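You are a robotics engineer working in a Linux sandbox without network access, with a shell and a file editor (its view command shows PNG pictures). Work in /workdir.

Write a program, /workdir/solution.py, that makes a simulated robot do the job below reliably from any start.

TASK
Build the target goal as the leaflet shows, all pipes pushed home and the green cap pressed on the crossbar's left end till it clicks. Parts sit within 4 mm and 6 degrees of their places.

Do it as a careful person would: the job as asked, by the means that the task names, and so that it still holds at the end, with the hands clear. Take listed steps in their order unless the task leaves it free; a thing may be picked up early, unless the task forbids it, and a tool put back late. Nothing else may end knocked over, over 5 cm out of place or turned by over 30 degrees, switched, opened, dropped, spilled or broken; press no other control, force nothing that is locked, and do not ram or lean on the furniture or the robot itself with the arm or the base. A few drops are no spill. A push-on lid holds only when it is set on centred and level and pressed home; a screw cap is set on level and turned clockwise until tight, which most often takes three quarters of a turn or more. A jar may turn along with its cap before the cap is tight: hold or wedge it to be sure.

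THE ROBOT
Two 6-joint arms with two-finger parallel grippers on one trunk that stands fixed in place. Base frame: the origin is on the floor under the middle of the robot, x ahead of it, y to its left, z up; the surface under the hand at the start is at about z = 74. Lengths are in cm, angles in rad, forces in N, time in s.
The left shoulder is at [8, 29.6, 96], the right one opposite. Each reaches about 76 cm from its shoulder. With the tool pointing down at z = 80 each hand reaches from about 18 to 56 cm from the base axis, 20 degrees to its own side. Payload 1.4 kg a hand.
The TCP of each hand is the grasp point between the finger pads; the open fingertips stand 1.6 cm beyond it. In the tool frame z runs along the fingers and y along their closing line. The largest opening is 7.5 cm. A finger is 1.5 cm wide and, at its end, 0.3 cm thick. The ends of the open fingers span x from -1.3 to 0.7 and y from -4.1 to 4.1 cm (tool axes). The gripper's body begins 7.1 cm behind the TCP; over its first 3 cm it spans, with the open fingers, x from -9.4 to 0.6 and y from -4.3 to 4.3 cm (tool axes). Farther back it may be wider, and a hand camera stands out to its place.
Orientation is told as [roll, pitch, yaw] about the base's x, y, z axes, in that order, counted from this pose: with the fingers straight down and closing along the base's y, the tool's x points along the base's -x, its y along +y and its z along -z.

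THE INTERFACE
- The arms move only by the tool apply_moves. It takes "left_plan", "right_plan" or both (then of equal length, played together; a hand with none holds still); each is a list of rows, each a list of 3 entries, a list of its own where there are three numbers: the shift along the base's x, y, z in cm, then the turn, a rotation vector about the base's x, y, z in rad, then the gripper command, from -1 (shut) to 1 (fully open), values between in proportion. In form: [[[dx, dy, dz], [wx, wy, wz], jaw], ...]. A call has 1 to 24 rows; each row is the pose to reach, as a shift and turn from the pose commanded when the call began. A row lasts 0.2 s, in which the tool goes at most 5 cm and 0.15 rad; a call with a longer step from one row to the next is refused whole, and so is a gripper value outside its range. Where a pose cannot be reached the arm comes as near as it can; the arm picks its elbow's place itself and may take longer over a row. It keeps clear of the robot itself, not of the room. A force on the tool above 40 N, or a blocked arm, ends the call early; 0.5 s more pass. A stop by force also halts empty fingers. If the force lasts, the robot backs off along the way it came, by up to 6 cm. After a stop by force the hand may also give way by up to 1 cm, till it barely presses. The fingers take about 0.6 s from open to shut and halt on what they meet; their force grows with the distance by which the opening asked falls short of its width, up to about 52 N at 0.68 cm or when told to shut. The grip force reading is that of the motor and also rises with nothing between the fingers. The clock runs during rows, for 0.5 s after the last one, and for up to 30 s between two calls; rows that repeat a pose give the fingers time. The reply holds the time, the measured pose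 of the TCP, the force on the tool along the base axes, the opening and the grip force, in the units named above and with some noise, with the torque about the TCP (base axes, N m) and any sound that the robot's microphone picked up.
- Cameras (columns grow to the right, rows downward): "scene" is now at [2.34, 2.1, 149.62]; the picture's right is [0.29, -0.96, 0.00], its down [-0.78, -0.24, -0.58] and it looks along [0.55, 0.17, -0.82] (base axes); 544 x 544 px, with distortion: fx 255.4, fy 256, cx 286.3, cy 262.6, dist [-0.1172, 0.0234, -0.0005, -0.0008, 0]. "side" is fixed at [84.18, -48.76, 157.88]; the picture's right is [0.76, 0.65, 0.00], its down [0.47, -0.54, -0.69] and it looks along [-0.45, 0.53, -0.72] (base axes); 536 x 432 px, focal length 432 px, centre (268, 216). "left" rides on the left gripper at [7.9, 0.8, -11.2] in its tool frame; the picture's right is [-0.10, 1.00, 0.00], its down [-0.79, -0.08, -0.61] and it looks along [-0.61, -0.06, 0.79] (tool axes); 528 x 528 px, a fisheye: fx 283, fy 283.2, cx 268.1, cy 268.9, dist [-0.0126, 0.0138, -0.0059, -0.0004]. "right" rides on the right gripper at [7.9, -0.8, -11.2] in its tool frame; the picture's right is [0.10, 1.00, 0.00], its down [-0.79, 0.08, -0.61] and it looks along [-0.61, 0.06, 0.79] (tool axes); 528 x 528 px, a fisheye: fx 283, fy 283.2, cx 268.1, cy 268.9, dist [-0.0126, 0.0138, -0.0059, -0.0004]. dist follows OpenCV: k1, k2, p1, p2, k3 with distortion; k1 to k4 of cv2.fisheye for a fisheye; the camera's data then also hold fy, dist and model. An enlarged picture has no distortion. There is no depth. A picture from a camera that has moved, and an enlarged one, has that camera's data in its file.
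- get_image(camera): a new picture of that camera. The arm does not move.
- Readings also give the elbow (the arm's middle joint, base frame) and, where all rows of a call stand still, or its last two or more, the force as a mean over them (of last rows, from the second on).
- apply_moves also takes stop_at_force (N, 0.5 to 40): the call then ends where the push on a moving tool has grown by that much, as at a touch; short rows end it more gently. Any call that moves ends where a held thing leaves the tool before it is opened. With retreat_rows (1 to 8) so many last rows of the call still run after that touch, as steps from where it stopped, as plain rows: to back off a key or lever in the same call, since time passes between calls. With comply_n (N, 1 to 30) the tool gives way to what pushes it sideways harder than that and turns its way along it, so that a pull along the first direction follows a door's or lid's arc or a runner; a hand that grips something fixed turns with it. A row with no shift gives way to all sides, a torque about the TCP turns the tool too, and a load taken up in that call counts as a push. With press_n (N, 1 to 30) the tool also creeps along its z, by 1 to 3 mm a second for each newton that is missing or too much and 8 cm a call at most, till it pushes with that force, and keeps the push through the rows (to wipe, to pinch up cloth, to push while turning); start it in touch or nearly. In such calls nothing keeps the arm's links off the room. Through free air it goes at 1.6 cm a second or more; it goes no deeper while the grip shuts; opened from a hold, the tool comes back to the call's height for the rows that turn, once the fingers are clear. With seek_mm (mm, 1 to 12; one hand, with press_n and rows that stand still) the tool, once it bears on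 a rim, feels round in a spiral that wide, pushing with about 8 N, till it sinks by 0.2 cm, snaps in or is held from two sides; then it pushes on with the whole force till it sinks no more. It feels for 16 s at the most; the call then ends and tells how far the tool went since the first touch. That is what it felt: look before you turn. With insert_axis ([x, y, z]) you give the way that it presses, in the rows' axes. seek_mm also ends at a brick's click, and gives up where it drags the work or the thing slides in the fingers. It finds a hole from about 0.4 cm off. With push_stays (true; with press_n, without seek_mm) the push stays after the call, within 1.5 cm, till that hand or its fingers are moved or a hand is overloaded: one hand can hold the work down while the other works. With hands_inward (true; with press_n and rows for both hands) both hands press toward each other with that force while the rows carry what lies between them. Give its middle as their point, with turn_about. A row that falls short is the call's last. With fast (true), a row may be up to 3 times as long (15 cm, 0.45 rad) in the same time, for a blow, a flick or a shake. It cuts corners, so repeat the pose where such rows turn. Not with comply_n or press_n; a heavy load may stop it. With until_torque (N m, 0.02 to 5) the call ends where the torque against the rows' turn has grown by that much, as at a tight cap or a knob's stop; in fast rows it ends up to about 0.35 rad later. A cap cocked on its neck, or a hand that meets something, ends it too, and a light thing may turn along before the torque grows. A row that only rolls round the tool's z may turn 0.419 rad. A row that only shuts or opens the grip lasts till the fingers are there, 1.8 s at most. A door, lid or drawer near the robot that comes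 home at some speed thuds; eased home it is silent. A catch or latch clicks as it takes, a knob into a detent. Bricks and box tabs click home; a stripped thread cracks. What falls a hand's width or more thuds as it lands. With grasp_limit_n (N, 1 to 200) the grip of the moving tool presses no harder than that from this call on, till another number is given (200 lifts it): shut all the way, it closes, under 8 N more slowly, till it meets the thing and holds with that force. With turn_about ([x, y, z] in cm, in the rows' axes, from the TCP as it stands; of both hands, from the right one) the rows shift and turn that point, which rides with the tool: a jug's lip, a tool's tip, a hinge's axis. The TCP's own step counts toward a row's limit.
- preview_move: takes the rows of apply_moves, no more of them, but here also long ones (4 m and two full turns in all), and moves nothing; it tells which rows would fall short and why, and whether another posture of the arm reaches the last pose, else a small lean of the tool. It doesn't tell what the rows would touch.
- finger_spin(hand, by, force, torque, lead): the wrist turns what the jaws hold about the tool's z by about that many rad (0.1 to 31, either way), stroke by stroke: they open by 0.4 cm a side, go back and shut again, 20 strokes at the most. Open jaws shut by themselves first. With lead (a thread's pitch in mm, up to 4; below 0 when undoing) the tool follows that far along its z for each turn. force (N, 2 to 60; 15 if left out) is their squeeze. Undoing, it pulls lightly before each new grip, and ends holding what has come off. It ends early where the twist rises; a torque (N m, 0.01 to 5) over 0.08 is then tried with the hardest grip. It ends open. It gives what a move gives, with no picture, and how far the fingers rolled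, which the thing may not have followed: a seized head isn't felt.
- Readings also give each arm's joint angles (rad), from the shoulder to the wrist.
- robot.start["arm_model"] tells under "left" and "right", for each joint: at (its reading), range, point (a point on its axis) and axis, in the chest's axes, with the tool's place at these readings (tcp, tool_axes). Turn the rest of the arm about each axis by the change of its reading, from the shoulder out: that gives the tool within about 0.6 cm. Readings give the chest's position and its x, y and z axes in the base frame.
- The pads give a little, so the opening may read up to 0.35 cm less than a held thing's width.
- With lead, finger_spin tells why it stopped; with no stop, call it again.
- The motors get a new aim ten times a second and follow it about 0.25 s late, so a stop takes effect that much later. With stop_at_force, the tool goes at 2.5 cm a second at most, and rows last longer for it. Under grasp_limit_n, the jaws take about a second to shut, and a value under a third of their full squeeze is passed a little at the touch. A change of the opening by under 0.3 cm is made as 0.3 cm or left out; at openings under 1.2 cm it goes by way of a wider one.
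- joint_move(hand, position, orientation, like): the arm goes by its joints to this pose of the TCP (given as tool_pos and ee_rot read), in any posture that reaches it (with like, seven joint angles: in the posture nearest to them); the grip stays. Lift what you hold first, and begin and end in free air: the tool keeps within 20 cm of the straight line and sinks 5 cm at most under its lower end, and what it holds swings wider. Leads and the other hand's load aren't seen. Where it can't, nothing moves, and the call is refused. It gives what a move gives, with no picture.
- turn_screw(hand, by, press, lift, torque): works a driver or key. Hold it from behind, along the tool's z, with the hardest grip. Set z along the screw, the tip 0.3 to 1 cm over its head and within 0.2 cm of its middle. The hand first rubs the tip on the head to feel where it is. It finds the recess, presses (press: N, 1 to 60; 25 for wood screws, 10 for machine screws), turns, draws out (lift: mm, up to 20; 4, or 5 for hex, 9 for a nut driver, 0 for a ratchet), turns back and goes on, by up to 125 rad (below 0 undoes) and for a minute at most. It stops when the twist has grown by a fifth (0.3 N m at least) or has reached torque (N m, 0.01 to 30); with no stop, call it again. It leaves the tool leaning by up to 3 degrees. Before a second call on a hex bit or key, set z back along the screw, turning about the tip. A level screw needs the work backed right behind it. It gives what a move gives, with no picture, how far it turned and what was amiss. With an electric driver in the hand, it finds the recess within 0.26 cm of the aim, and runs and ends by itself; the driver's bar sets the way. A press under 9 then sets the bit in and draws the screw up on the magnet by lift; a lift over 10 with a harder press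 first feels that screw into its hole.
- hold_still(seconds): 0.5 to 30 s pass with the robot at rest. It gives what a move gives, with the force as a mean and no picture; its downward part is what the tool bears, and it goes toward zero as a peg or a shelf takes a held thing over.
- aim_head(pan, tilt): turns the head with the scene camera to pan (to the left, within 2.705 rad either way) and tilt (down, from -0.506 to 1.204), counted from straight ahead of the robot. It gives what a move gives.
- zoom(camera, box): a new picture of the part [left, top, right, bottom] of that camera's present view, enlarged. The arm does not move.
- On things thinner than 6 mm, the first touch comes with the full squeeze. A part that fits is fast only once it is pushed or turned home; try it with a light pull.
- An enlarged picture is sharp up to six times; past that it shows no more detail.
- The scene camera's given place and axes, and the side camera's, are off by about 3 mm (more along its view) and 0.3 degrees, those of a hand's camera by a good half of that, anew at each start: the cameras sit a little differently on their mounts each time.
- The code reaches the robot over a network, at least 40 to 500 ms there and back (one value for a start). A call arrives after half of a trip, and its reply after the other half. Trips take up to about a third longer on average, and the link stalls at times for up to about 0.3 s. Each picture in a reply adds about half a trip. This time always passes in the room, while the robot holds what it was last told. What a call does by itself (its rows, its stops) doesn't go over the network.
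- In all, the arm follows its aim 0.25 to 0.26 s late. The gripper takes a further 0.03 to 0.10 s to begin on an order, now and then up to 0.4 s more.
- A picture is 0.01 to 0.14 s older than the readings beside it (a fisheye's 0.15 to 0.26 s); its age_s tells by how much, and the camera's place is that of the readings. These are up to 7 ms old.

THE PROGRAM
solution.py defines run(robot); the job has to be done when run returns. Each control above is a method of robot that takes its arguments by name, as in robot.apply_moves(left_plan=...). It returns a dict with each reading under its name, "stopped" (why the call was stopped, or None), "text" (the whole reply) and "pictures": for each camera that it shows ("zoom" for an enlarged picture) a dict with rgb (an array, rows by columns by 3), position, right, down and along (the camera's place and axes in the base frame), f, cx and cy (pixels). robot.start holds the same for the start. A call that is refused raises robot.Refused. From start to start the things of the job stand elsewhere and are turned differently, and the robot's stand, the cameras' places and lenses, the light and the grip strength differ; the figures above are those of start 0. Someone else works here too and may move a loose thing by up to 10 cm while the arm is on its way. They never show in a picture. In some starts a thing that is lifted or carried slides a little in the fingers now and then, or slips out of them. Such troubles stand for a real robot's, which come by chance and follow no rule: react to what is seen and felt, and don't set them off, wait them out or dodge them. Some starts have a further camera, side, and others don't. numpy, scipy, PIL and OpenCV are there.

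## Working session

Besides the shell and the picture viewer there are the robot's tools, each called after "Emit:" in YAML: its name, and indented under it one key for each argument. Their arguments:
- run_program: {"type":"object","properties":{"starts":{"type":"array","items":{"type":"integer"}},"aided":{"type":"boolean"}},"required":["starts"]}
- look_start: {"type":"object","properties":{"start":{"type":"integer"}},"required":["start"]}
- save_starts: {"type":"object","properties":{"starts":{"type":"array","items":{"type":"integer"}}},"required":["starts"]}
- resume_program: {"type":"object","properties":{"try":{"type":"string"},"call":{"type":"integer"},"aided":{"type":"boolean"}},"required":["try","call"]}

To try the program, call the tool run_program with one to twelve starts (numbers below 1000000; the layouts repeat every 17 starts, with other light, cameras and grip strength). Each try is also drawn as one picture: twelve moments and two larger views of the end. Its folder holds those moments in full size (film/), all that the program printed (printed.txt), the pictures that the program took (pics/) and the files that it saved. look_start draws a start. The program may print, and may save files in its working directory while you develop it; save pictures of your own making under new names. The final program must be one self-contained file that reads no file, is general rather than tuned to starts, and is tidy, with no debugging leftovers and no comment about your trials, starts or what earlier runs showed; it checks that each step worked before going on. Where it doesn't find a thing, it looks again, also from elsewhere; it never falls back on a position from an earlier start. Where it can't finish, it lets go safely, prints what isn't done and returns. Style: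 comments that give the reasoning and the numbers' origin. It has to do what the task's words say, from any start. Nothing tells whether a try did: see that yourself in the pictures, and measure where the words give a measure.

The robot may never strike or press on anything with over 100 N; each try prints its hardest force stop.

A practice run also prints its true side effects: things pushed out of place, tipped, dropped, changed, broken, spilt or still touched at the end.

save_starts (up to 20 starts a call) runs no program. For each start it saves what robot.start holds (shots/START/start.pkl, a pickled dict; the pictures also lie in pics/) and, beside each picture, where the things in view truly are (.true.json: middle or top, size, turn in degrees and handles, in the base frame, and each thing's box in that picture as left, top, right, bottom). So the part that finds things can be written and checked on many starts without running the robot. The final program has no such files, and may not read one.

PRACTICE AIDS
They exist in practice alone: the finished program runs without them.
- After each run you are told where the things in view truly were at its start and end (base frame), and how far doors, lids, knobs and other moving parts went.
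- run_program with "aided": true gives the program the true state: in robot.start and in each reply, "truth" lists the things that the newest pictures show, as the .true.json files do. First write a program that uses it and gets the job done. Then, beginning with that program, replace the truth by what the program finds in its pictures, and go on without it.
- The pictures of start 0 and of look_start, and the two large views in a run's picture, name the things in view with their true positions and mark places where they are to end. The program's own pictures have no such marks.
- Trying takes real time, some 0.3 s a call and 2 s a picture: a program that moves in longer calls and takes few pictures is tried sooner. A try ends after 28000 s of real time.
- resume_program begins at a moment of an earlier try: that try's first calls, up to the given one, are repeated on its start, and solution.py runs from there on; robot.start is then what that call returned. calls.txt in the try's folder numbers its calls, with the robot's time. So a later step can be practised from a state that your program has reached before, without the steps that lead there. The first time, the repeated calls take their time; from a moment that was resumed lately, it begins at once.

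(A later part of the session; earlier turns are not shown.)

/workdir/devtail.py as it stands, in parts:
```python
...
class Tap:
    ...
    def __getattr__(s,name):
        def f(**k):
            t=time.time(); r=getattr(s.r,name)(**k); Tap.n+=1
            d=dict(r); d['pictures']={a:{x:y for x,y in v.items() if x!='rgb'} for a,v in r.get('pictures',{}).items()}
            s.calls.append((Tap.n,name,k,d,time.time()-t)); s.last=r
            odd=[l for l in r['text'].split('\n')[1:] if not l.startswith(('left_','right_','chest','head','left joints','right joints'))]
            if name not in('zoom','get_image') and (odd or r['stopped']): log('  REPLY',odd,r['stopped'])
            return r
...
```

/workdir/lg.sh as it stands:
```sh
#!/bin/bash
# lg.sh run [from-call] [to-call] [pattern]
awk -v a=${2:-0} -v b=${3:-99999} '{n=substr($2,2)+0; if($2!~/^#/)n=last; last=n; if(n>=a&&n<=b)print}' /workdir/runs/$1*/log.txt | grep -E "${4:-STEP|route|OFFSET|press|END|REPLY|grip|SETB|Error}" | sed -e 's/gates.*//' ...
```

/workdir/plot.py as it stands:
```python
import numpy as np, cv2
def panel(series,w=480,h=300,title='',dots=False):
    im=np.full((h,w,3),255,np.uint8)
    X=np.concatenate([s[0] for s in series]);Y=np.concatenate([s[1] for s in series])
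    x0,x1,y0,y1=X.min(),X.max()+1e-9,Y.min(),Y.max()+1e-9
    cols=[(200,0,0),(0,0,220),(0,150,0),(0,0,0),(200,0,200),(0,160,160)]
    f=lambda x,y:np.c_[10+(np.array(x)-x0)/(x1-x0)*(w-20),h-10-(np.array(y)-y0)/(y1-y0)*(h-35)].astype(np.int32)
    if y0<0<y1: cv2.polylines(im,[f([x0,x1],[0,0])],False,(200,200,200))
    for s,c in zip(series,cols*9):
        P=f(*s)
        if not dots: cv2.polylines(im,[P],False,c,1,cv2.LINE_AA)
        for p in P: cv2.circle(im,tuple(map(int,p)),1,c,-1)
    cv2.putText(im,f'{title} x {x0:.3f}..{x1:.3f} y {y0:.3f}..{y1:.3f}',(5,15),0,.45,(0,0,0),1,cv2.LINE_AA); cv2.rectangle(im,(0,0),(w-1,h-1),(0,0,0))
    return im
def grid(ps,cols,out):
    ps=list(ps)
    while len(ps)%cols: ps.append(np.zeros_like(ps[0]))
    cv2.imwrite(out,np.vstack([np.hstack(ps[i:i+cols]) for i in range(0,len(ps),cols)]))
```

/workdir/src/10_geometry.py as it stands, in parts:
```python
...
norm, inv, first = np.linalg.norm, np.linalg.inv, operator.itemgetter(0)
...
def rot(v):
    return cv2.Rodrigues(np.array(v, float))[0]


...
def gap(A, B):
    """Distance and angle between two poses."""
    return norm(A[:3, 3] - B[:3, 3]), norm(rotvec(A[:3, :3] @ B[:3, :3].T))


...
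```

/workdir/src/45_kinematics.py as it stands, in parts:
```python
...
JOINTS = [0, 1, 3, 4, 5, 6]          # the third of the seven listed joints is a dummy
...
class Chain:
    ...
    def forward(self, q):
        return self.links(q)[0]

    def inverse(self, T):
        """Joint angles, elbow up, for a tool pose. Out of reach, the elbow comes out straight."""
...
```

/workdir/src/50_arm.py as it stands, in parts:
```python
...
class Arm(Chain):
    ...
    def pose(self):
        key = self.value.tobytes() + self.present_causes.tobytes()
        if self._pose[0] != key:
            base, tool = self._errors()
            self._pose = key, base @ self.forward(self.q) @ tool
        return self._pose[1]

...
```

```bash
cd /workdir; W=170 ./lg.sh 019_start41 24 112 'STEP|route|OFFSET|press|END|REPLY|grip|SETB|LOST'; echo; W=170 ./lg.sh 019_start46 24 77 'STEP|route|END|REPLY|grip|SETB|LOST|move'
```

```text
#24 STEP 0 short pipe
#26 route short pipe [64.63 16.48 76.56] pick left at[-0.1 0. 9.1] z[-0.9 0. -0.5] x[-0.5 0. 0.9] w2.1 0.8s
#34 grip left (0, 200) 2.01 54.2
#36 route short pipe [64.84 16.51 81.21] pass at[-0.1 0. 8.7] z[ 0.9 0. -0.5] x[-0.5 0. -0.9] w2.1 0.3s
#46 grip right (0, 200) 2.01 53.9
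#47 grip left (3.8099999999999996,) 3.81 0.1
#50 route short pipe [36.65 2.6 86.76] fit 0.3s
#58 OFFSET [-0.75 -1.14 5.43] [-1.57 2.06 0. ] 
#61 OFFSET [-0.2 -0.26 3.01] [-1.16 1.58 0. ] 
#64 OFFSET [0.09 0.13 3.34] [-0.01 1.02 0. ] 
#67 OFFSET [0.07 0.01 2.73] [ 0.24 0.19 -0. ] 
#68 press 4 F [ 0.3 -0. 4.8] [0. 0.05 2.58] [ 0.17 0.3 -0. ] 2.01
#69 press 8 F [2.5 1.8 5.7] [-0.14 -0.01 2.19] [ 0. 0.65 -0. ] 2.01
#70 press 12 F [2.4 1.7 9.6] [-0.39 -0.12 1.47] [-0.26 1.18 0. ] 2.01
#71 press 12 F [0.8 0.7 9.3] [-0.4 -0.17 1.21] [-0.26 1.11 0. ] 2.01
#72 press 16 F [ 4. 2.4 11.1] [-0.53 -0.21 -0.12] [-0.38 1.38 0. ] 2.01
#73 press 16 F [ 2.8 1.5 13.5] [-0.5 -0.2 -0.93] [-0.41 1.43 0. ] 2.01
#74 press 16 F [ 0.3 0.2 17.7] [-0.61 -0.26 -1.16] [-0.5 1.57 0. ] 2.01
#75 press 20 F [ 0.8 0.6 19. ] [-0.67 -0.3 -1.42] [-0.61 1.76 0. ] 2.01
#76 REPLY ['stops so far: 1', 'stopped in row 5 (right hand): the arm was blocked; the commanded pose is now the measured one'] stopped in row 5 (right hand): the arm was
#76 SETBACK stopped in row 5 (right hand): the arm was blocked; the commanded pose is now the measured one
#77 REPLY ['stops so far: 1'] None
#78 REPLY ['stops so far: 1'] None
#78 grip right (0, 200) 2.01 53.9
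#79 REPLY ['stops so far: 1'] None
#79 grip right (3.8099999999999996,) 3.81 0.0
#80 REPLY ['stops so far: 1'] None
#82 REPLY ['stops so far: 1'] None
#83 REPLY ['stops so far: 1'] None
#84 REPLY ['stops so far: 1'] None
#86 REPLY ['stops so far: 1'] None
#87 REPLY ['stops so far: 1'] None
#89 REPLY ['stops so far: 1'] None
#91 REPLY ['stops so far: 1'] None
#93 REPLY ['stops so far: 1'] None
#95 REPLY ['stops so far: 1'] None
#96 REPLY ['stops so far: 1'] None
#96 grip left (0, 200) 2.04 54.1
#98 REPLY ['stops so far: 1'] None
#99 REPLY ['stops so far: 1'] None
#101 REPLY ['stops so far: 1'] None
#101 press 4 F [1.2 0.1 6.4] [-0.07 0.06 -0.17] [ 0.48 0.04 -0. ] 2.02
#102 REPLY ['stops so far: 1'] None
#102 press 8 F [ 1.1 0. 10.7] [-0.18 0.16 -0.26] [ 0.6 0.05 -0. ] 2.02
#103 REPLY ['stops so far: 1'] None
#103 press 12 F [ 0.4 -0. 12.8] [-0.27 0.23 -0.48] [ 0.74 0.27 -0. ] 2.02
#104 REPLY ['stops so far: 1'] None
#104 press 16 F [-0.7 0.6 18. ] [-0.48 0.31 -0.6 ] [ 0.86 0.58 -0. ] 2.02
#105 REPLY ['stops so far: 1'] None
#105 press 20 F [-1.1 0.7 21.3] [-0.77 0.45 -1. ] [ 1.1 1.07 -0. ] 2.02
#106 REPLY ['stops so far: 1'] None
#106 press 24 F [-1. 0.9 25.4] [-0.93 0.5 -1.41] [ 1.16 1.29 -0. ] 2.02
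#107 REPLY ['stops so far: 1'] None
#107 press 28 F [-1.8 1.4 28.2] [-1.14 0.58 -1.88] [ 1.33 1.76 -0. ] 2.02
#108 REPLY ['stops so far: 2', 'stopped in row 5 (left hand): the arm was blocked; the commanded pose is now the measured one'] stopped in row 5 (left hand): the arm was 
#108 SETBACK stopped in row 5 (left hand): the arm was blocked; the commanded pose is now the measured one
#109 REPLY ['stops so far: 2'] None
#110 REPLY ['stops so far: 2'] None
#110 grip left (0, 200) 2.02 54.6
#111 REPLY ['stops so far: 2'] None
#111 grip left (3.8200000000000003,) 3.83 0.0
#112 REPLY ['stops so far: 2'] None

#24 STEP 0 short pipe
#26 route short pipe [55.4 32.09 76.6 ] pick left at[-0.1 0. 9.1] z[-0.9 0. -0.5] x[-0.5 0. 0.9] w2.1 0.4s
#27 move left 21 [50.81 32.04 80.49] err [ 0.23 -0.06 0.09] dq [ 92 1219 -109 -964 -22 -40] e [ 0 1 -2 -7 -3 -1] F [ 0. -0. -0.]
#29 move left 5 [52.66 32.11 76.18] err [-0.32 -0.01 -0.33] dq [ 1 163 -104 -44 7 4] e [ 1 2 9 -4 2 1] F [-1. -0. -0.]
#31 move left 1 [53.17 32.13 76.63] err [0.19 0. 0.09] dq [ 0 1 -18 11 -2 -4] e [ 0 1 -3 -3 0 0] F [-0. 1. -0.]
#33 move left 1 [53.03 32.07 76.58] err [ 0.02 -0.05 0.05] dq [ 1 -1 5 1 2 3] e [ 1 1 -4 6 1 0] F [ 0. -0. -0.]
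#35 grip left (0, 200) 2.01 50.0
#36 move left 6 [53.17 32.11 81.12] err [ 0.13 -0.01 0.07] dq [ 0 -93 -42 135 0 0] e [ 0 1 -5 1 0 2] F [ 1. 1. -1.]
#37 route short pipe [55.76 32.09 81.23] fit 0.2s
#39 move left 23 [62.79 19.87 90.73] err [-0.06 0.08 -0.43] dq [ -67 604 -1069 736 -1026 1893] e [-1 7 -2 4 5 -8] F [ 3. 1. -0.]
#42 move right 32 [58.84 14.86 89.48] err [ 0.05 -0.17 -0.16] dq [ 767 1634 -645 -1755 -404 -79] e [-2 -1 5 0 3 -5] F [-2. -0. 0.]
#46 move left 3 [62.57 20.13 89.35] err [ 0.08 0.02 -0. ] dq [ 0 0 0 36 -5 -52] e [ 0 0 0 -5 1 5] F [-2. -1. 0.]
#49 move left 3 [62.23 20.06 88.47] err [ 0.05 -0.01 0.18] dq [ 0 19 0 7 0 -34] e [ 0 -2 0 -2 -3 5] F [2. 1. 1.]
#65 grip left (3.8099999999999996,) 3.81 0.1
#65 SETBACK a straight move is out of reach
#70 move right 32 [ 25.9 -32.95 108.22] err [-0.09 -0. 0.06] dq [ -774 -1631 644 1747 407 82] e [ 1 -6 2 0 3 3] F [-1. 1. 0.]
#70 SETBACK no clear path for the left arm
#73 SETBACK no clear path for the left arm
#76 SETBACK no clear path for the left arm
#76 SETBACK no clear path for the left arm
```

```bash
cd /workdir && sed -i "s/'left joints','right joints'))/'left joints','right joints','stops so far'))/" devtail.py && cat > tmp/b1.py <<'EOF'
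from dev import *
rows=[]
for d in glob.glob('runs/019_*')+['runs/015_start10']:
    calls,_=pickle.load(open(d+'/calls.pkl','rb')); st=pickle.load(open(d+'/start.pkl','rb'))
    A={n:Chain(st['arm_model'][n],np.array(st['chest position'])) for n in('left','right')}
    cmd={n:A[n].forward(np.array(st['arm_model'][n]['at'])[JOINTS]) for n in A}
    for n,name,k,r,dt in calls:
        for a in A:
            if a+'_joint angles' not in r: continue
            q=np.array(r[a+'_joint angles'])[JOINTS]
            if name=='apply_moves' and a+'_plan' in k:
                s,w,j=k[a+'_plan'][-1]; cmd[a]=pose(cmd[a][:3,3]+s,rot(np.array(w))@cmd[a][:3,:3])
                g=gap(cmd[a],A[a].forward(q))
                if g[0]>6 or r['stopped']: rows.append((round(g[0],1),round(g[1],2),(A[a].inverse(cmd[a])-q).round(2),round(norm(r[a+'_force']),1),bool(r['stopped']),d[-7:],n))
            if r['stopped'] and a in r['stopped']: cmd[a]=A[a].forward(q)
rows.sort(key=lambda r:-r[0])
for r in rows[:14]+[r for r in rows[14:] if r[4]]: print(*r)
print(max(r[1] for r in rows if not r[4]),np.max([np.abs(r[2]) for r in rows if not r[4]],axis=0))
EOF
python3 - < tmp/b1.py; W=170 ./lg.sh 019_start41 75 82 'move|grip';  W=170 ./lg.sh 019_start46 44 66 'OFFSET|press|grip'
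```

```text
27.9 0.77 [ 0.    0.23  0.08  0.45 -0.   -0.  ] 4.9 True start41 76
26.9 0.77 [-0.    0.27  0.12  0.38  0.03 -0.01] 1.9 True start41 135
26.8 0.78 [-0.    0.28  0.11  0.39  0.03 -0.01] 2.6 True start41 108
26.8 0.77 [-0.    0.28  0.12  0.38  0.02 -0.01] 1.3 True start41 165
22.4 0.59 [ 0.    0.16  0.11  0.32  0.   -0.  ] 18.7 False start41 75
22.4 0.63 [-0.    0.21  0.14  0.29  0.01 -0.01] 29.1 False start41 164
22.3 0.64 [-0.    0.22  0.11  0.31  0.02 -0.01] 27.8 False start41 107
22.3 0.63 [ 0.    0.21  0.13  0.3   0.02 -0.01] 27.4 False start41 134
19.6 0.55 [-0.    0.18  0.11  0.26  0.02 -0.01] 23.9 False start41 133
19.4 0.56 [-0.    0.19  0.09  0.28  0.01 -0.  ] 24.7 False start41 106
19.4 0.55 [-0.    0.17  0.12  0.26  0.01 -0.  ] 23.7 False start41 163
18.2 0.48 [ 0.    0.13  0.09  0.26  0.   -0.  ] 18.1 False start41 74
17.7 0.48 [ 0.    0.12  0.09  0.27  0.   -0.  ] 14.2 False start41 73
17.2 0.48 [ 0.    0.11  0.07  0.29  0.   -0.  ] 12.1 False start41 72
0.64 [0.1  0.22 0.14 0.32 0.49 0.02]
#78 grip right (0, 200) 2.01 53.9
#79 grip right (3.8099999999999996,) 3.81 0.0
#80 move right 4 [61.35 4.04 87.63] err [ 0.16 0.08 -0. ] dq [ 0 -211 312 -101 0 0] e [ 0 6 -10 1 0 0] F [2. 1. 0.]
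#45 OFFSET [0.65 0.32 3.49] [-0.23 0.53 0. ] 
#48 OFFSET [0.13 0.05 3.41] [ 0.03 0.42 -0. ] 
#50 press 4 F [-3.9 -1.9 1.6] [-0.21 -0.09 2.51] [ 0.1 0.3 -0. ] 2.01
#52 OFFSET [-0.06 -0.17 2.57] [ 0.01 -0.03 0. ] 
#53 press 4 F [-3.8 -2.3 1.8] [-0.12 -0.14 2.65] [ 0.02 0.24 -0. ] 2.01
#54 press 8 F [-0.9 -1.1 5.5] [-0.26 -0.01 2.28] [ 0.55 0.74 -0. ] 2.01
#55 press 12 F [-3.1 -1.4 9.6] [-0.34 0.05 1.65] [ 0.56 1.31 -0. ] 2.01
#56 press 12 F [-0.6 -0.4 9.8] [-0.35 0.05 1.65] [ 0.56 1.3 -0. ] 2.01
#57 press 16 F [-2.3 -1.4 10.5] [-0.57 0.29 -0.41] [ 1.62 1.86 -0. ] 2.01
#58 press 16 F [-1.2 1.4 16.2] [-0.48 0.13 -0.54] [ 1.25 1.49 -0. ] 2.01
#59 press 20 F [-3.1 1.4 20.7] [-0.5 0.1 -0.66] [ 1.07 1.49 -0. ] 2.01
#60 press 24 F [-2.3 1.1 24. ] [-0.67 0.03 -0.92] [ 0.93 1.85 -0. ] 2.01
#61 press 6.0 F [-2.3 1.7 7.9] [-0.27 -0.11 -0.18] [ 0.14 0.64 -0. ] 2.01
#62 press 0 F [-0.3 1.5 2.3] [-0.22 -0.25 0.17] [-0.49 0.47 0. ] 2.01
#65 grip left (3.8099999999999996,) 3.81 0.1
```

```bash
cd /workdir && W=200 ./lg.sh 019_start46 37 46 'view|move|OFFSET'; for r in 019_start37 019_start39; do echo $r first offsets; grep -E "STEP|OFFSET" runs/$r/log.txt | grep -A1 STEP | grep OFFSET | sed -e 's/.*OFFSET//' -e 's/\] \[.*gates/]/' -e 's/doubt.*//' -e 's/  */ /g' | awk '{printf "%s ",substr($0,1,26)}'; echo; done;  W=160 ./lg.sh 019_start37 555 580 'STEP|route|OFFSET|press|END|REPLY|grip|SETB|LOST|search'; echo; W=160 ./lg.sh 019_start39 815 941 'STEP|route|OFFSET|press|END|REPLY|grip|SETB|LOST|search'
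```

```text
#37 view l283 n2 leafle:96/71 frame:72/52 shortp:95/37 crossb:87/7 longpi:100/50 longpi:96/50
#37 view l283 n1 shortp:98/78
#39 move left 23 [62.79 19.87 90.73] err [-0.06 0.08 -0.43] dq [ -67 604 -1069 736 -1026 1893] e [-1 7 -2 4 5 -8] F [ 3. 1. -0.]
#40 view l283 n3 leafle:94/50 frame:56/34 net:76/50 yellow:28/7 blueta:47/13 orange:54/16 shortp:45/10 longpi:52/9 longpi:18/10 tee:63/15 tee:53/16 greenc:90/61 blackc:95/85 blackc:95/85
#40 view l283 n2 shortp:86/37
#42 move right 32 [58.84 14.86 89.48] err [ 0.05 -0.17 -0.16] dq [ 767 1634 -645 -1755 -404 -79] e [-2 -1 5 0 3 -5] F [-2. -0. 0.]
#43 view r283 n3 leafle:95/50 frame:70/12 pad:88/50 pad:81/50 shortp:32/5 shortp:64/16 crossb:100/50 longpi:53/36 longpi:56/24
#45 view l1639 n2 frame:91/50
#45 view r512 n2 frame:79/50
#45 view l1639 r512 n1 shortp:94/50
#45 OFFSET [0.65 0.32 3.49] [-0.23 0.53 0. ] 
#46 move left 3 [62.57 20.13 89.35] err [ 0.08 0.02 -0. ] dq [ 0 0 0 36 -5 -52] e [ 0 0 0 -5 1 5] F [-2. -1. 0.]
019_start37 first offsets
 [-0.14 -0.66 4.8 ] 2.99   [ 0.15 -0.02 5.51] 2.99   [-0.27 -0.11 12.03] 9.98   [-0.13 -0.09 4.21] 1.8   [-0.11 0.1 4.17] 1.8   [-0.05 -0.11 4.22] 1.7999  [-0.14 -0.03 4.26] 1.7999  [0.19 0.01 4.39] 1.799999  [0.16 0.17 5.42] 2.99   [-0.08 0.11 5.37] 2.99   [-0.22 0.16 16.28] 13.98   [-0.04 0.14 16.56] 13.98   [-0.22 -0.3 4.74] 2.4   [-0.2 -0.18 4.78] 2.4   [-0.15 0.57 22.07] 19.69   [0.01 0.18 4.29] 1.8  
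019_start39 first offsets
 [-0.04 0.38 4.89] 2.99   [-0.33 -0.17 4.88] 2.99   [-0.19 -0.04 12.24] 9.98   [-0.1 0.25 4.24] 1.8   [-0.22 -0.15 4.12] 1.8   [-0.1 0.3 4.28] 1.7999999  [0.1 0.08 4.37] 1.7999999  [ 0.05 -0.07 4.37] 1.7999  [-0.45 0.09 5.19] 2.99   [-0.53 -0.24 5.44] 2.99   [ 0.22 -0.04 16.61] 13.98  [ 0.13 0.27 16.62] 13.98   [-0.36 -0.05 4.69] 2.4   [-0.28 -0.14 4.94] 2.4   [ 0.45 -1.59 22.55] 19.69  [ 0.03 -0.02 4.41] 1.8  
#557 grip left (5.68,) 5.68 0.1
#560 END [-0.12 0.02 -0.02] [-0.12 0.06 0. ]
#561 STEP 11 pad
#562 route pad [28.79 35.15 79.32] pick right at[-0.1 0. 9.3] z[ 0.9 0. -0.5] x[-0.5 0. -0.9] w4.0 1.8s
#573 grip right (0, 15) 3.81 6.4
#574 REPLY ['right hand out of reach, approached as far as the arm can: row 4 (row 4: the arm would meet the other arm; short by 0.7 cm and 0.0 rad)'] None
#574 SETBACK the arm fell short
#576 grip right (0, 15) 3.84 17.1
#577 route pad [28.81 35.11 80.61] fit 1.0s

#817 grip right (4.54,) 4.56 0.1
#820 END [ 0.1 -0.14 -0.01] [-0.08 -0.22 0. ]
#821 STEP 15 green cap
#822 route green cap [ 50.11 -33.36 75.35] pick right at[-1. 0. 2.3] z[ 0.7 0. -0.7] x[-0.7 0. -0.7] w2.8 1.2s
#832 grip right (0, 200) 2.77 54.7
#834 route green cap [ 49.97 -33.25 79.75] pass at[0.8 0. 1.5] z[-1. 0. -0.] x[-0. 0. 1.] w2.8 1.0s
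#841 grip left (0, 200) 3.12 55.2
#842 grip right (4.54,) 4.52 0.0
#846 route green cap [ 32.94 2.41 101.69] fit 1.0s
#853 grip right (0, 200) 2.81 55.3
#858 OFFSET [ 0.03 -0.02 4.41] [ 0.14 -0.46 0. ] 
#861 OFFSET [-0.15 0.14 2.76] [-0.54 0.37 0. ] 
#864 OFFSET [ 0.02 -0.16 2.19] [-0.62 0.26 0. ] 
#867 OFFSET [ 0.01 -0.17 2.2 ] [-0.66 0.27 0. ] 
#870 OFFSET [0.02 0.02 2.22] [-0.22 0.3 0. ] 
#872 press 4 F [-1.3 2.5 1.5] [0.17 0.15 1.4 ] [ 0.74 -0.06 0. ] 2.74
#874 OFFSET [0.24 0.19 1.49] [ 0.88 -0.21 0. ] 
#877 OFFSET [-0.09 0.17 2.11] [ 1. 0.24 -0. ] 
#880 OFFSET [-0.16 -0.1 1.99] [-0.17 -0.27 0. ] 
#883 OFFSET [0.02 0.06 2.15] [ 0.41 -0.17 0. ] 
#886 OFFSET [-0.01 0.05 1.23] [-0.06 -0.29 0. ] 
#888 OFFSET [0.01 0.07 1.23] [ 0.36 -0.6 0. ] 
#888 SETBACK the green cap cannot be made out at its place
#889 grip left (0, 200) 2.74 55.1
#890 grip right (0, 200) 2.81 55.0
#893 grip right (4.61,) 4.6 0.0
#895 route green cap [28.33 14.35 95.14] fit 0.5s
#906 grip right (0, 200) 2.74 54.8
#911 OFFSET [ 0.2 -0.22 4.12] [ 0.33 -0.49 0. ] 
#914 OFFSET [-0.1 0.04 2.75] [-0.4 0.11 0. ] 
#917 OFFSET [ 0.05 -0. 2.25] [-0.31 0.09 0. ] 
#920 OFFSET [-0.04 -0.07 1.22] [-0.89 0.3 0. ] 
#921 press 4 F [ 0.8 2.6 -1. ] [-0.06 -0.01 0.56] [-1.98 0.65 0. ] 2.74
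#922 press 4 F [ 0.1 4.6 -0.8] [-0.05 -0.1 0.13] [-1.75 0.59 0. ] 2.74
#923 press 8 F [-0.6 8.8 -0.5] [-0. -0.07 -0.08] [-1.53 0.3 0. ] 2.74
#924 press 12 F [-0.9 13.3 -0.8] [ 0.07 0.04 -0.23] [-1.25 0.17 0. ] 2.74
#925 REPLY ['heard: snap'] None
#925 press 16 F [-1.3 14.9 -0.7] [ 0.16 0.08 -0.42] [-1.46 0.2 0. ] 2.77
#926 press 4.0 F [ 0.1 5.6 -1.3] [ 0.1 -0.06 -0.12] [-0.74 -0.04 0. ] 2.74
#927 press 0 F [ 0.6 0.9 -0.8] [-0.06 -0.07 0.04] [-0.46 -0.18 0. ] 2.74
#930 grip left (4.54,) 4.56 0.1
#933 END [0.01 0.03 0.07] [-0.08 -0.6 0. ]
#934 grip right (4.54,) 4.56 0.0
```

```bash
cd /workdir && wc -l src/* && cat build.sh && cat src/45_kinematics.py src/50_arm.py
```

```text
   227 src/10_geometry.py
   189 src/20_parts.py
   152 src/30_belief.py
   390 src/40_vision.py
    84 src/45_kinematics.py
   205 src/50_arm.py
   204 src/60_room.py
   291 src/70_plan.py
   514 src/80_job.py
  2256 total
#!/bin/bash
# build.sh [experiment]  -> solution.py
cd /workdir
if [ -z "$1" ]; then cat src/*.py > solution.py; else cat src/*.py devtail.py exp/$1.py > solution.py; fi
python3 -c "import ast;ast.parse(open('/workdir/solution.py').read())"
# ======================================================================================
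# The arms' kinematics, for arrays of postures at once. The link lengths are those of
# robot.start["arm_model"].
# ======================================================================================

JOINTS = [0, 1, 3, 4, 5, 6]          # the third of the seven listed joints is a dummy
SHOULDER_OUT, UPPER_ARM, FOREARM, WRIST_LINK = 2.0, 26.4, np.array([24.5, 0, 6.0]), 7.4
WRIST = np.array([-4.4, 0, -16.63])  # where the last two axes cross, in the tool frame
DOWN = np.diag([-1.0, 1.0, -1.0])    # tool axes with the fingers straight down
AHEAD = rot(-Y * np.pi / 2) @ DOWN   # and with the fingers straight ahead


def tool_axes(yaw=0.0, pitch=0.0):
    """A positive pitch swings the fingers from straight down to ahead."""
    return spin(Z, yaw) @ spin(-Y, pitch) @ DOWN


class Chain:
    def __init__(self, model, chest):
        self.base = chest + np.array([*model["point"][0][:2], model["point"][1][2]])
        self.side = np.sign(self.base[1])
        self.low, self.high = np.array(model["range"])[JOINTS].T
        # A straight elbow and a wrist bent square steer badly, so both are left out.
        self.low[2], self.low[4], self.high[4] = 0.34, 0.2, np.pi - 0.2

    def links(self, q):
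        """The tool's pose, and a point on each joint's axis with its direction."""
        q = np.moveaxis(q, -1, 0)
        plane = spin(Z, -self.side * q[0])
        fore = plane @ spin(Y, q[1] + q[2] - np.pi / 2)
        link = fore @ spin(Y, q[3])
        palm = link @ spin(Z, self.side * (q[4] - np.pi / 2))
        R = palm @ spin(X, -self.side * q[5]) @ AHEAD
        shoulder = self.base + plane[..., 0] * SHOULDER_OUT
        elbow = shoulder + (plane @ spin(Y, q[1]))[..., 2] * UPPER_ARM
        knuckle = elbow + fore @ FOREARM
        wrist = knuckle + link[..., 0] * WRIST_LINK
        points = [self.base + 0 * wrist, shoulder, elbow, knuckle, wrist, wrist]
        axes = [-self.side * plane[..., 2], *[plane[..., 1]] * 3,
                self.side * link[..., 2], -self.side * palm[..., 0]]
        return pose(wrist - R @ WRIST, R), np.stack(points, -2), np.stack(axes, -2)

    def forward(self, q):
        return self.links(q)[0]

    def inverse(self, T):
        """Joint angles, elbow up, for a tool pose. Out of reach, the elbow comes out straight."""
        R = T[..., :3, :3]
        x, y, z = np.moveaxis(T[..., :3, 3] + R @ WRIST - self.base, -1, 0)
        yaw = np.arctan2(y, x)
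        M = spin(Z, -yaw) @ R @ AHEAD.T
        dip = np.arctan2(-M[..., 2, 0], M[..., 0, 0])
        out, up = np.hypot(x, y) - SHOULDER_OUT - WRIST_LINK * np.cos(dip), z + WRIST_LINK * np.sin(dip)
        a, b = UPPER_ARM, norm(FOREARM)
        bend = np.arccos(np.clip((out ** 2 + up ** 2 - a * a - b * b) / (2 * a * b), -1, 1))
        shoulder = np.arctan2(out, up) - np.arctan2(b * np.sin(bend), a + b * np.cos(bend))
        elbow = bend + np.arctan2(FOREARM[2], FOREARM[0])
        return np.stack([-self.side * yaw, shoulder, elbow, dip - shoulder - elbow + np.pi / 2,
                         np.pi / 2 + self.side * np.arcsin(np.clip(M[..., 1, 0], -1, 1)),
                         self.side * np.arctan2(M[..., 1, 2], M[..., 1, 1])], -1)

    def leeway(self, q):
        """How far the joint nearest to a limit is from it."""
        return np.minimum(q - self.low, self.high - q).min(axis=-1)

    def weight(self, q):
        """Torque of the arm's weight about each joint (N m), from rough masses (kg)."""
        T, points, axes = self.links(q)
        masses = ((1.4, (points[1] + points[2]) / 2, 1), (1.0, (points[2] + points[3]) / 2, 2),
                  (0.4, points[3], 2), (0.4, points[4] + 4 * self.side * axes[4], 3),
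                  (1.0, apply(T, (-4.4, 0, -11)), 5))
        return sum(0.098 * kg * np.sum(np.cross(Z, at - points) * axes, axis=1) * (np.arange(6) <= last)
                   for kg, at, last in masses)

    def limbs(self, q):
        """Rods (end, end, radius) that enclose the arm as far as the wrist."""
        _, points, axes = self.links(q)
        _, shoulder, elbow, knuckle, wrist, _ = np.moveaxis(points, -2, 0)
        crook = elbow + 0.2 * (knuckle - elbow + np.cross(knuckle - elbow, axes[..., 1, :]))
        motor = wrist + 6.0 * self.side * axes[..., 4, :]
        return [(shoulder, elbow, 4.8), (elbow, crook, 4.8), (crook, knuckle, 3.8),
                (knuckle, motor, 4.0), (motor, wrist, 3.8)]


# ======================================================================================
# The arms. Each joint is a soft spring with dry friction, so the program keeps its own
# account of the joint angles that it has commanded, and leads each joint by its friction.
# ======================================================================================

STIFFNESS = np.array([80, 80, 80, 10, 10, 10.0])     # N m per rad, from pushes on the table
# Friction makes a moving joint trail its command: rad at no load, and more per N m of weight.
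FRICTION = np.array([[8.9, 7.5, 8.0, 12.7, 15.0, 16.0], [0, 1.75, 1.32, 8.5, 20, 0]]) / 1000
DROOP = np.array([0, -0.31, -0.39, -0.8, -10, 0]) / 1000     # rad per N m, whichever way it goes
SCATTER = np.array([2.1, 3.4, 5.0, 3.6, 2.4, 2.5]) / 1000   # of where a moved joint comes to rest
PLAY = np.array([0.145, 0.045, 0.01, 0.055, 0.075, 0.065]) * DEG   # between motor and link
LEVERS = np.array([45, 45, 35, 24, 20, 12.0])        # about how far a rad moves the hand
WANDER = sigmas(0.07, 0.12 * DEG)    # what the model of an arm's errors leaves unexplained
FULL_OPENING = 7.5


class Setback(Exception):
    """A move or step did not work out; it may on another try."""


class Arm(Chain):
    """Where a hand truly is. `value` holds the arm's errors, which the filter learns: a small
    motion each of base and tool, and for each joint an offset, a gain, its sag and its play."""

    def __init__(self, belief, start, name):
        model = start["arm_model"][name]
        super().__init__(model, np.array(start["chest position"]))
        self.belief, self.name = belief, name
        self.command = self.motors = self.first = np.array(model["at"])[JOINTS]
        self.adrift = False              # a stop has changed the command to something unknown
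        self.slack = np.zeros(6)         # where each motor is in its play, from -1 to 1
        self.sticking = np.zeros((2, 6))     # friction met lately beyond the model's, down and up
        self.value = np.vstack([np.zeros((5, 6)), -PLAY])
        self.slot = belief.add(self, np.r_[sigmas(0.4, 0.012), sigmas(0.3, 0.02),
                                           np.repeat([0.03, 0.008, 0.004, 0.0005], 6)])
        self.hand = Node(belief, np.eye(4), WANDER, self)
        mount = inv(self.forward(self.motors)) @ camera_pose(start["pictures"][name])
        self.camera = Node(belief, mount, sigmas(0.17, 0.17 * DEG), self.hand)
        self.palm = palm_shape(mount)
        self.palm_skin = skin_of(self.palm, 2.5)
        self.outline = np.vstack([self.palm[0].corners, self.palm[-1].b, 1.6 * Z])
        self.jaw = FULL_OPENING          # the opening asked for
        self.part, self.width = None, 0.0    # what it holds, and how wide that is
        self.anchor = self.motors        # the posture in which it took hold
        self._pose = None, None
        self.read(start)

    @staticmethod
    def moved(value, step):
        return value + step.reshape(6, 6)

    def causes(self, q, slack):
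        return np.array([np.ones(6), q - self.first, self.weight(q), slack])

    def read(self, reply):
        motors = np.array(reply[self.name + "_joint angles"])[JOINTS]
        change, self.motors = motors - self.motors, motors
        self.slack = np.clip(self.slack + change / PLAY, -1, 1)
        self.present_causes = self.causes(motors, self.slack)
        self.opening = reply[self.name + "_opening"]
        self.force = np.array(reply.get(self.name + "_mean force", reply[self.name + "_force"]))
        if change.any():
            self.hand.fade(np.exp(-0.04 - 2 * norm(change)), WANDER)
            self.sticking *= np.exp(-2 * norm(change))

    @property
    def q(self):
        """The true angles of the links."""
        return self.motors + np.sum(self.present_causes * self.value[2:], axis=0)

    def motors_for(self, q, slack):
        return q - np.sum(self.causes(q + self.motors - self.q, slack) * self.value[2:], axis=0)

    def _errors(self):
        base, tool = self.value[:2]
        return shift(base[:3]) @ turn(base[3:], self.base), pose(tool[:3], rot(tool[3:]))

    @property
    def pose(self):
        key = self.value.tobytes() + self.present_causes.tobytes()
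        if self._pose[0] != key:
            base, tool = self._errors()
            self._pose = key, base @ self.forward(self.q) @ tool
        return self._pose[1]

    def tool_at(self, q):
        base, tool = self._errors()
        return base @ self.forward(q) @ tool @ self.hand.value

    def posture_for(self, T):
        base, tool = self._errors()
        return self.inverse(inv(base) @ T @ inv(tool @ self.hand.value))

    def twists(self, q, about):
        """Shift of a point of the hand, and its turn, per turn of each joint."""
        _, points, axes = self.links(q)
        return np.concatenate([np.cross(axes, about - points), axes], -1).swapaxes(-1, -2)

    def motion(self):
        G, twists = np.zeros((6, len(self.belief.P))), self.twists(self.q, np.zeros(3))
        G[:, self.slot] = np.hstack([adjoint(shift(self.base)), adjoint(self.pose),
                                     *(twists * cause for cause in self.present_causes)])
        return G

    def bodies(self, q=None):
        """The gripper and the limbs, each as a pose and solids."""
        q = self.q if q is None else q
        limbs = [Tube(a - unit(b - a) * r * 0.8, b + unit(b - a) * r * 0.8, r) for a, b, r in self.limbs(q)]
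        return [(self.tool_at(q), self.palm + fingers_shape(round(self.opening, 1))), (np.eye(4), limbs)]

    def holds(self):
        """Whether the fingers have stopped at the width of the part; the pads give a little."""
        return abs(self.opening + 0.1 - self.width) < 0.45

    def aim(self, motors, way=0):
        """The command that takes joints to these readings going up (1) or down (-1), or holds them (0)."""
        weight = self.weight(motors)
        friction = FRICTION[0] + FRICTION[1] * np.abs(weight) + np.where(way < 0, *self.sticking)
        return motors + DROOP * weight + way * friction

    def strain(self, q, force, at):
        """What to add to the commands so that the hand pushes with this force at a point."""
        return force @ self.twists(q, at)[..., :3, :] / 100 / STIFFNESS


class Rig:
    """The robot: both arms, and the calls that move them."""

    def __init__(self, robot):
        self.robot, self.belief = robot, Belief()
        self.left, self.right = self.arms = [Arm(self.belief, robot.start, n) for n in ("left", "right")]
        self.setbacks, self.clicked = 0, False       # in the present step

    def other(self, arm):
        return self.right if arm is self.left else self.left

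    def read(self, reply):
        for arm in self.arms:
            arm.read(reply)
        self.clicked |= any(sound in reply["text"] for sound in ("click", "snap"))
        return reply

    def send(self, commands, **options):
        """Plays joint commands, equally many for each arm named, as rows of tool poses."""
        plans = {arm: np.vstack([arm.command, rows]) for arm, rows in commands.items()}
        steps = [[gap(A, B) for A, B in itertools.pairwise(arm.forward(rows))] for arm, rows in plans.items()]
        pieces = (np.array(steps) / (4.4, 0.13)).max(axis=(0, 2)).astype(int) + 1   # a row's limits
        for arm, rows in plans.items():
            plans[arm] = np.vstack([np.linspace(a, b, n + 1)[1:] for a, b, n in zip(rows, rows[1:], pieces)])
        for first in range(0, pieces.sum(), 24):
            arguments = {}
            for arm, rows in plans.items():
                start, rows = arm.forward(arm.command), rows[first:first + 24]
                arguments[arm.name + "_plan"] = [
                    [(T[:3, 3] - start[:3, 3]).tolist(), rotvec(T[:3, :3] @ start[:3, :3].T).tolist(),
                     float(2 * arm.jaw / FULL_OPENING - 1)] for T in arm.forward(rows)]
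                arm.command = rows[-1]
            reply = self.read(self.robot.apply_moves(**arguments, **options))
            if reply["stopped"] or "out of reach" in reply["text"]:
                for arm in plans:
                    arm.command, arm.adrift = arm.motors, True
                raise Setback(reply["stopped"] or "the arm fell short")

    def follow(self, arm, postures):
        """Moves through link postures, a row each, and leaves the joints without strain."""
        postures = np.atleast_2d(postures)
        steps = np.diff(np.vstack([arm.q, postures]), axis=0)
        ways = np.sign(steps) * (np.abs(steps) > 1e-4)
        slack, rows = arm.slack, [arm.aim(arm.motors, 0.7 * ways[0])]
        for q, way in zip(postures, ways):
            slack = np.where(way == 0, slack, way)
            motors = arm.motors_for(q, slack)
            rows.append(arm.aim(motors, way))
        before = arm.motors
        self.send({arm: rows + [rows[-1], arm.aim(motors)]})
        # A joint that stuck, or fell short by more than chance, is led farther next time.
        short = (motors - arm.motors) * way
        short *= np.abs(short) / (np.abs(short) + 2 * SCATTER) + 0.5 * (np.abs(arm.motors - before) < 0.0015)
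        arm.sticking = np.clip(arm.sticking + short * [way < 0, way > 0], -FRICTION[0], 2 * FRICTION[0])

    def glide(self, arm, goal, step=1.5):
        """Moves the tool along a straight line, by `step` a row."""
        start = arm.hand.pose
        length, angle = gap(start, goal)
        n = int(max(length / step, angle / 0.08)) + 1
        postures = arm.posture_for(np.array([between(start, goal, (k + 1) / n) for k in range(n)]))
        if arm.leeway(postures).min() < min(0, arm.leeway(arm.q)):
            raise Setback("a straight move is out of reach")
        self.follow(arm, postures)

    def grip(self, arm, opening, squeeze=200):
        arm.jaw = min(opening, FULL_OPENING)
        self.send({arm: [arm.aim(arm.motors)] * 5}, grasp_limit_n=squeeze)

    def resync(self, arm):
        """Makes the command known again after a stop: joint_move sets it outright."""
        T = arm.forward(arm.motors)
        angles = Rotation.from_matrix(T[:3, :3] @ DOWN).as_euler("xyz")
        like = np.insert(arm.motors, 2, 0)
        command = arm.motors
        self.read(self.robot.joint_move(hand=arm.name, position=T[:3, 3].tolist(),
                                        orientation=angles.tolist(), like=like.tolist()))
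        arm.command, arm.adrift = command, False
```

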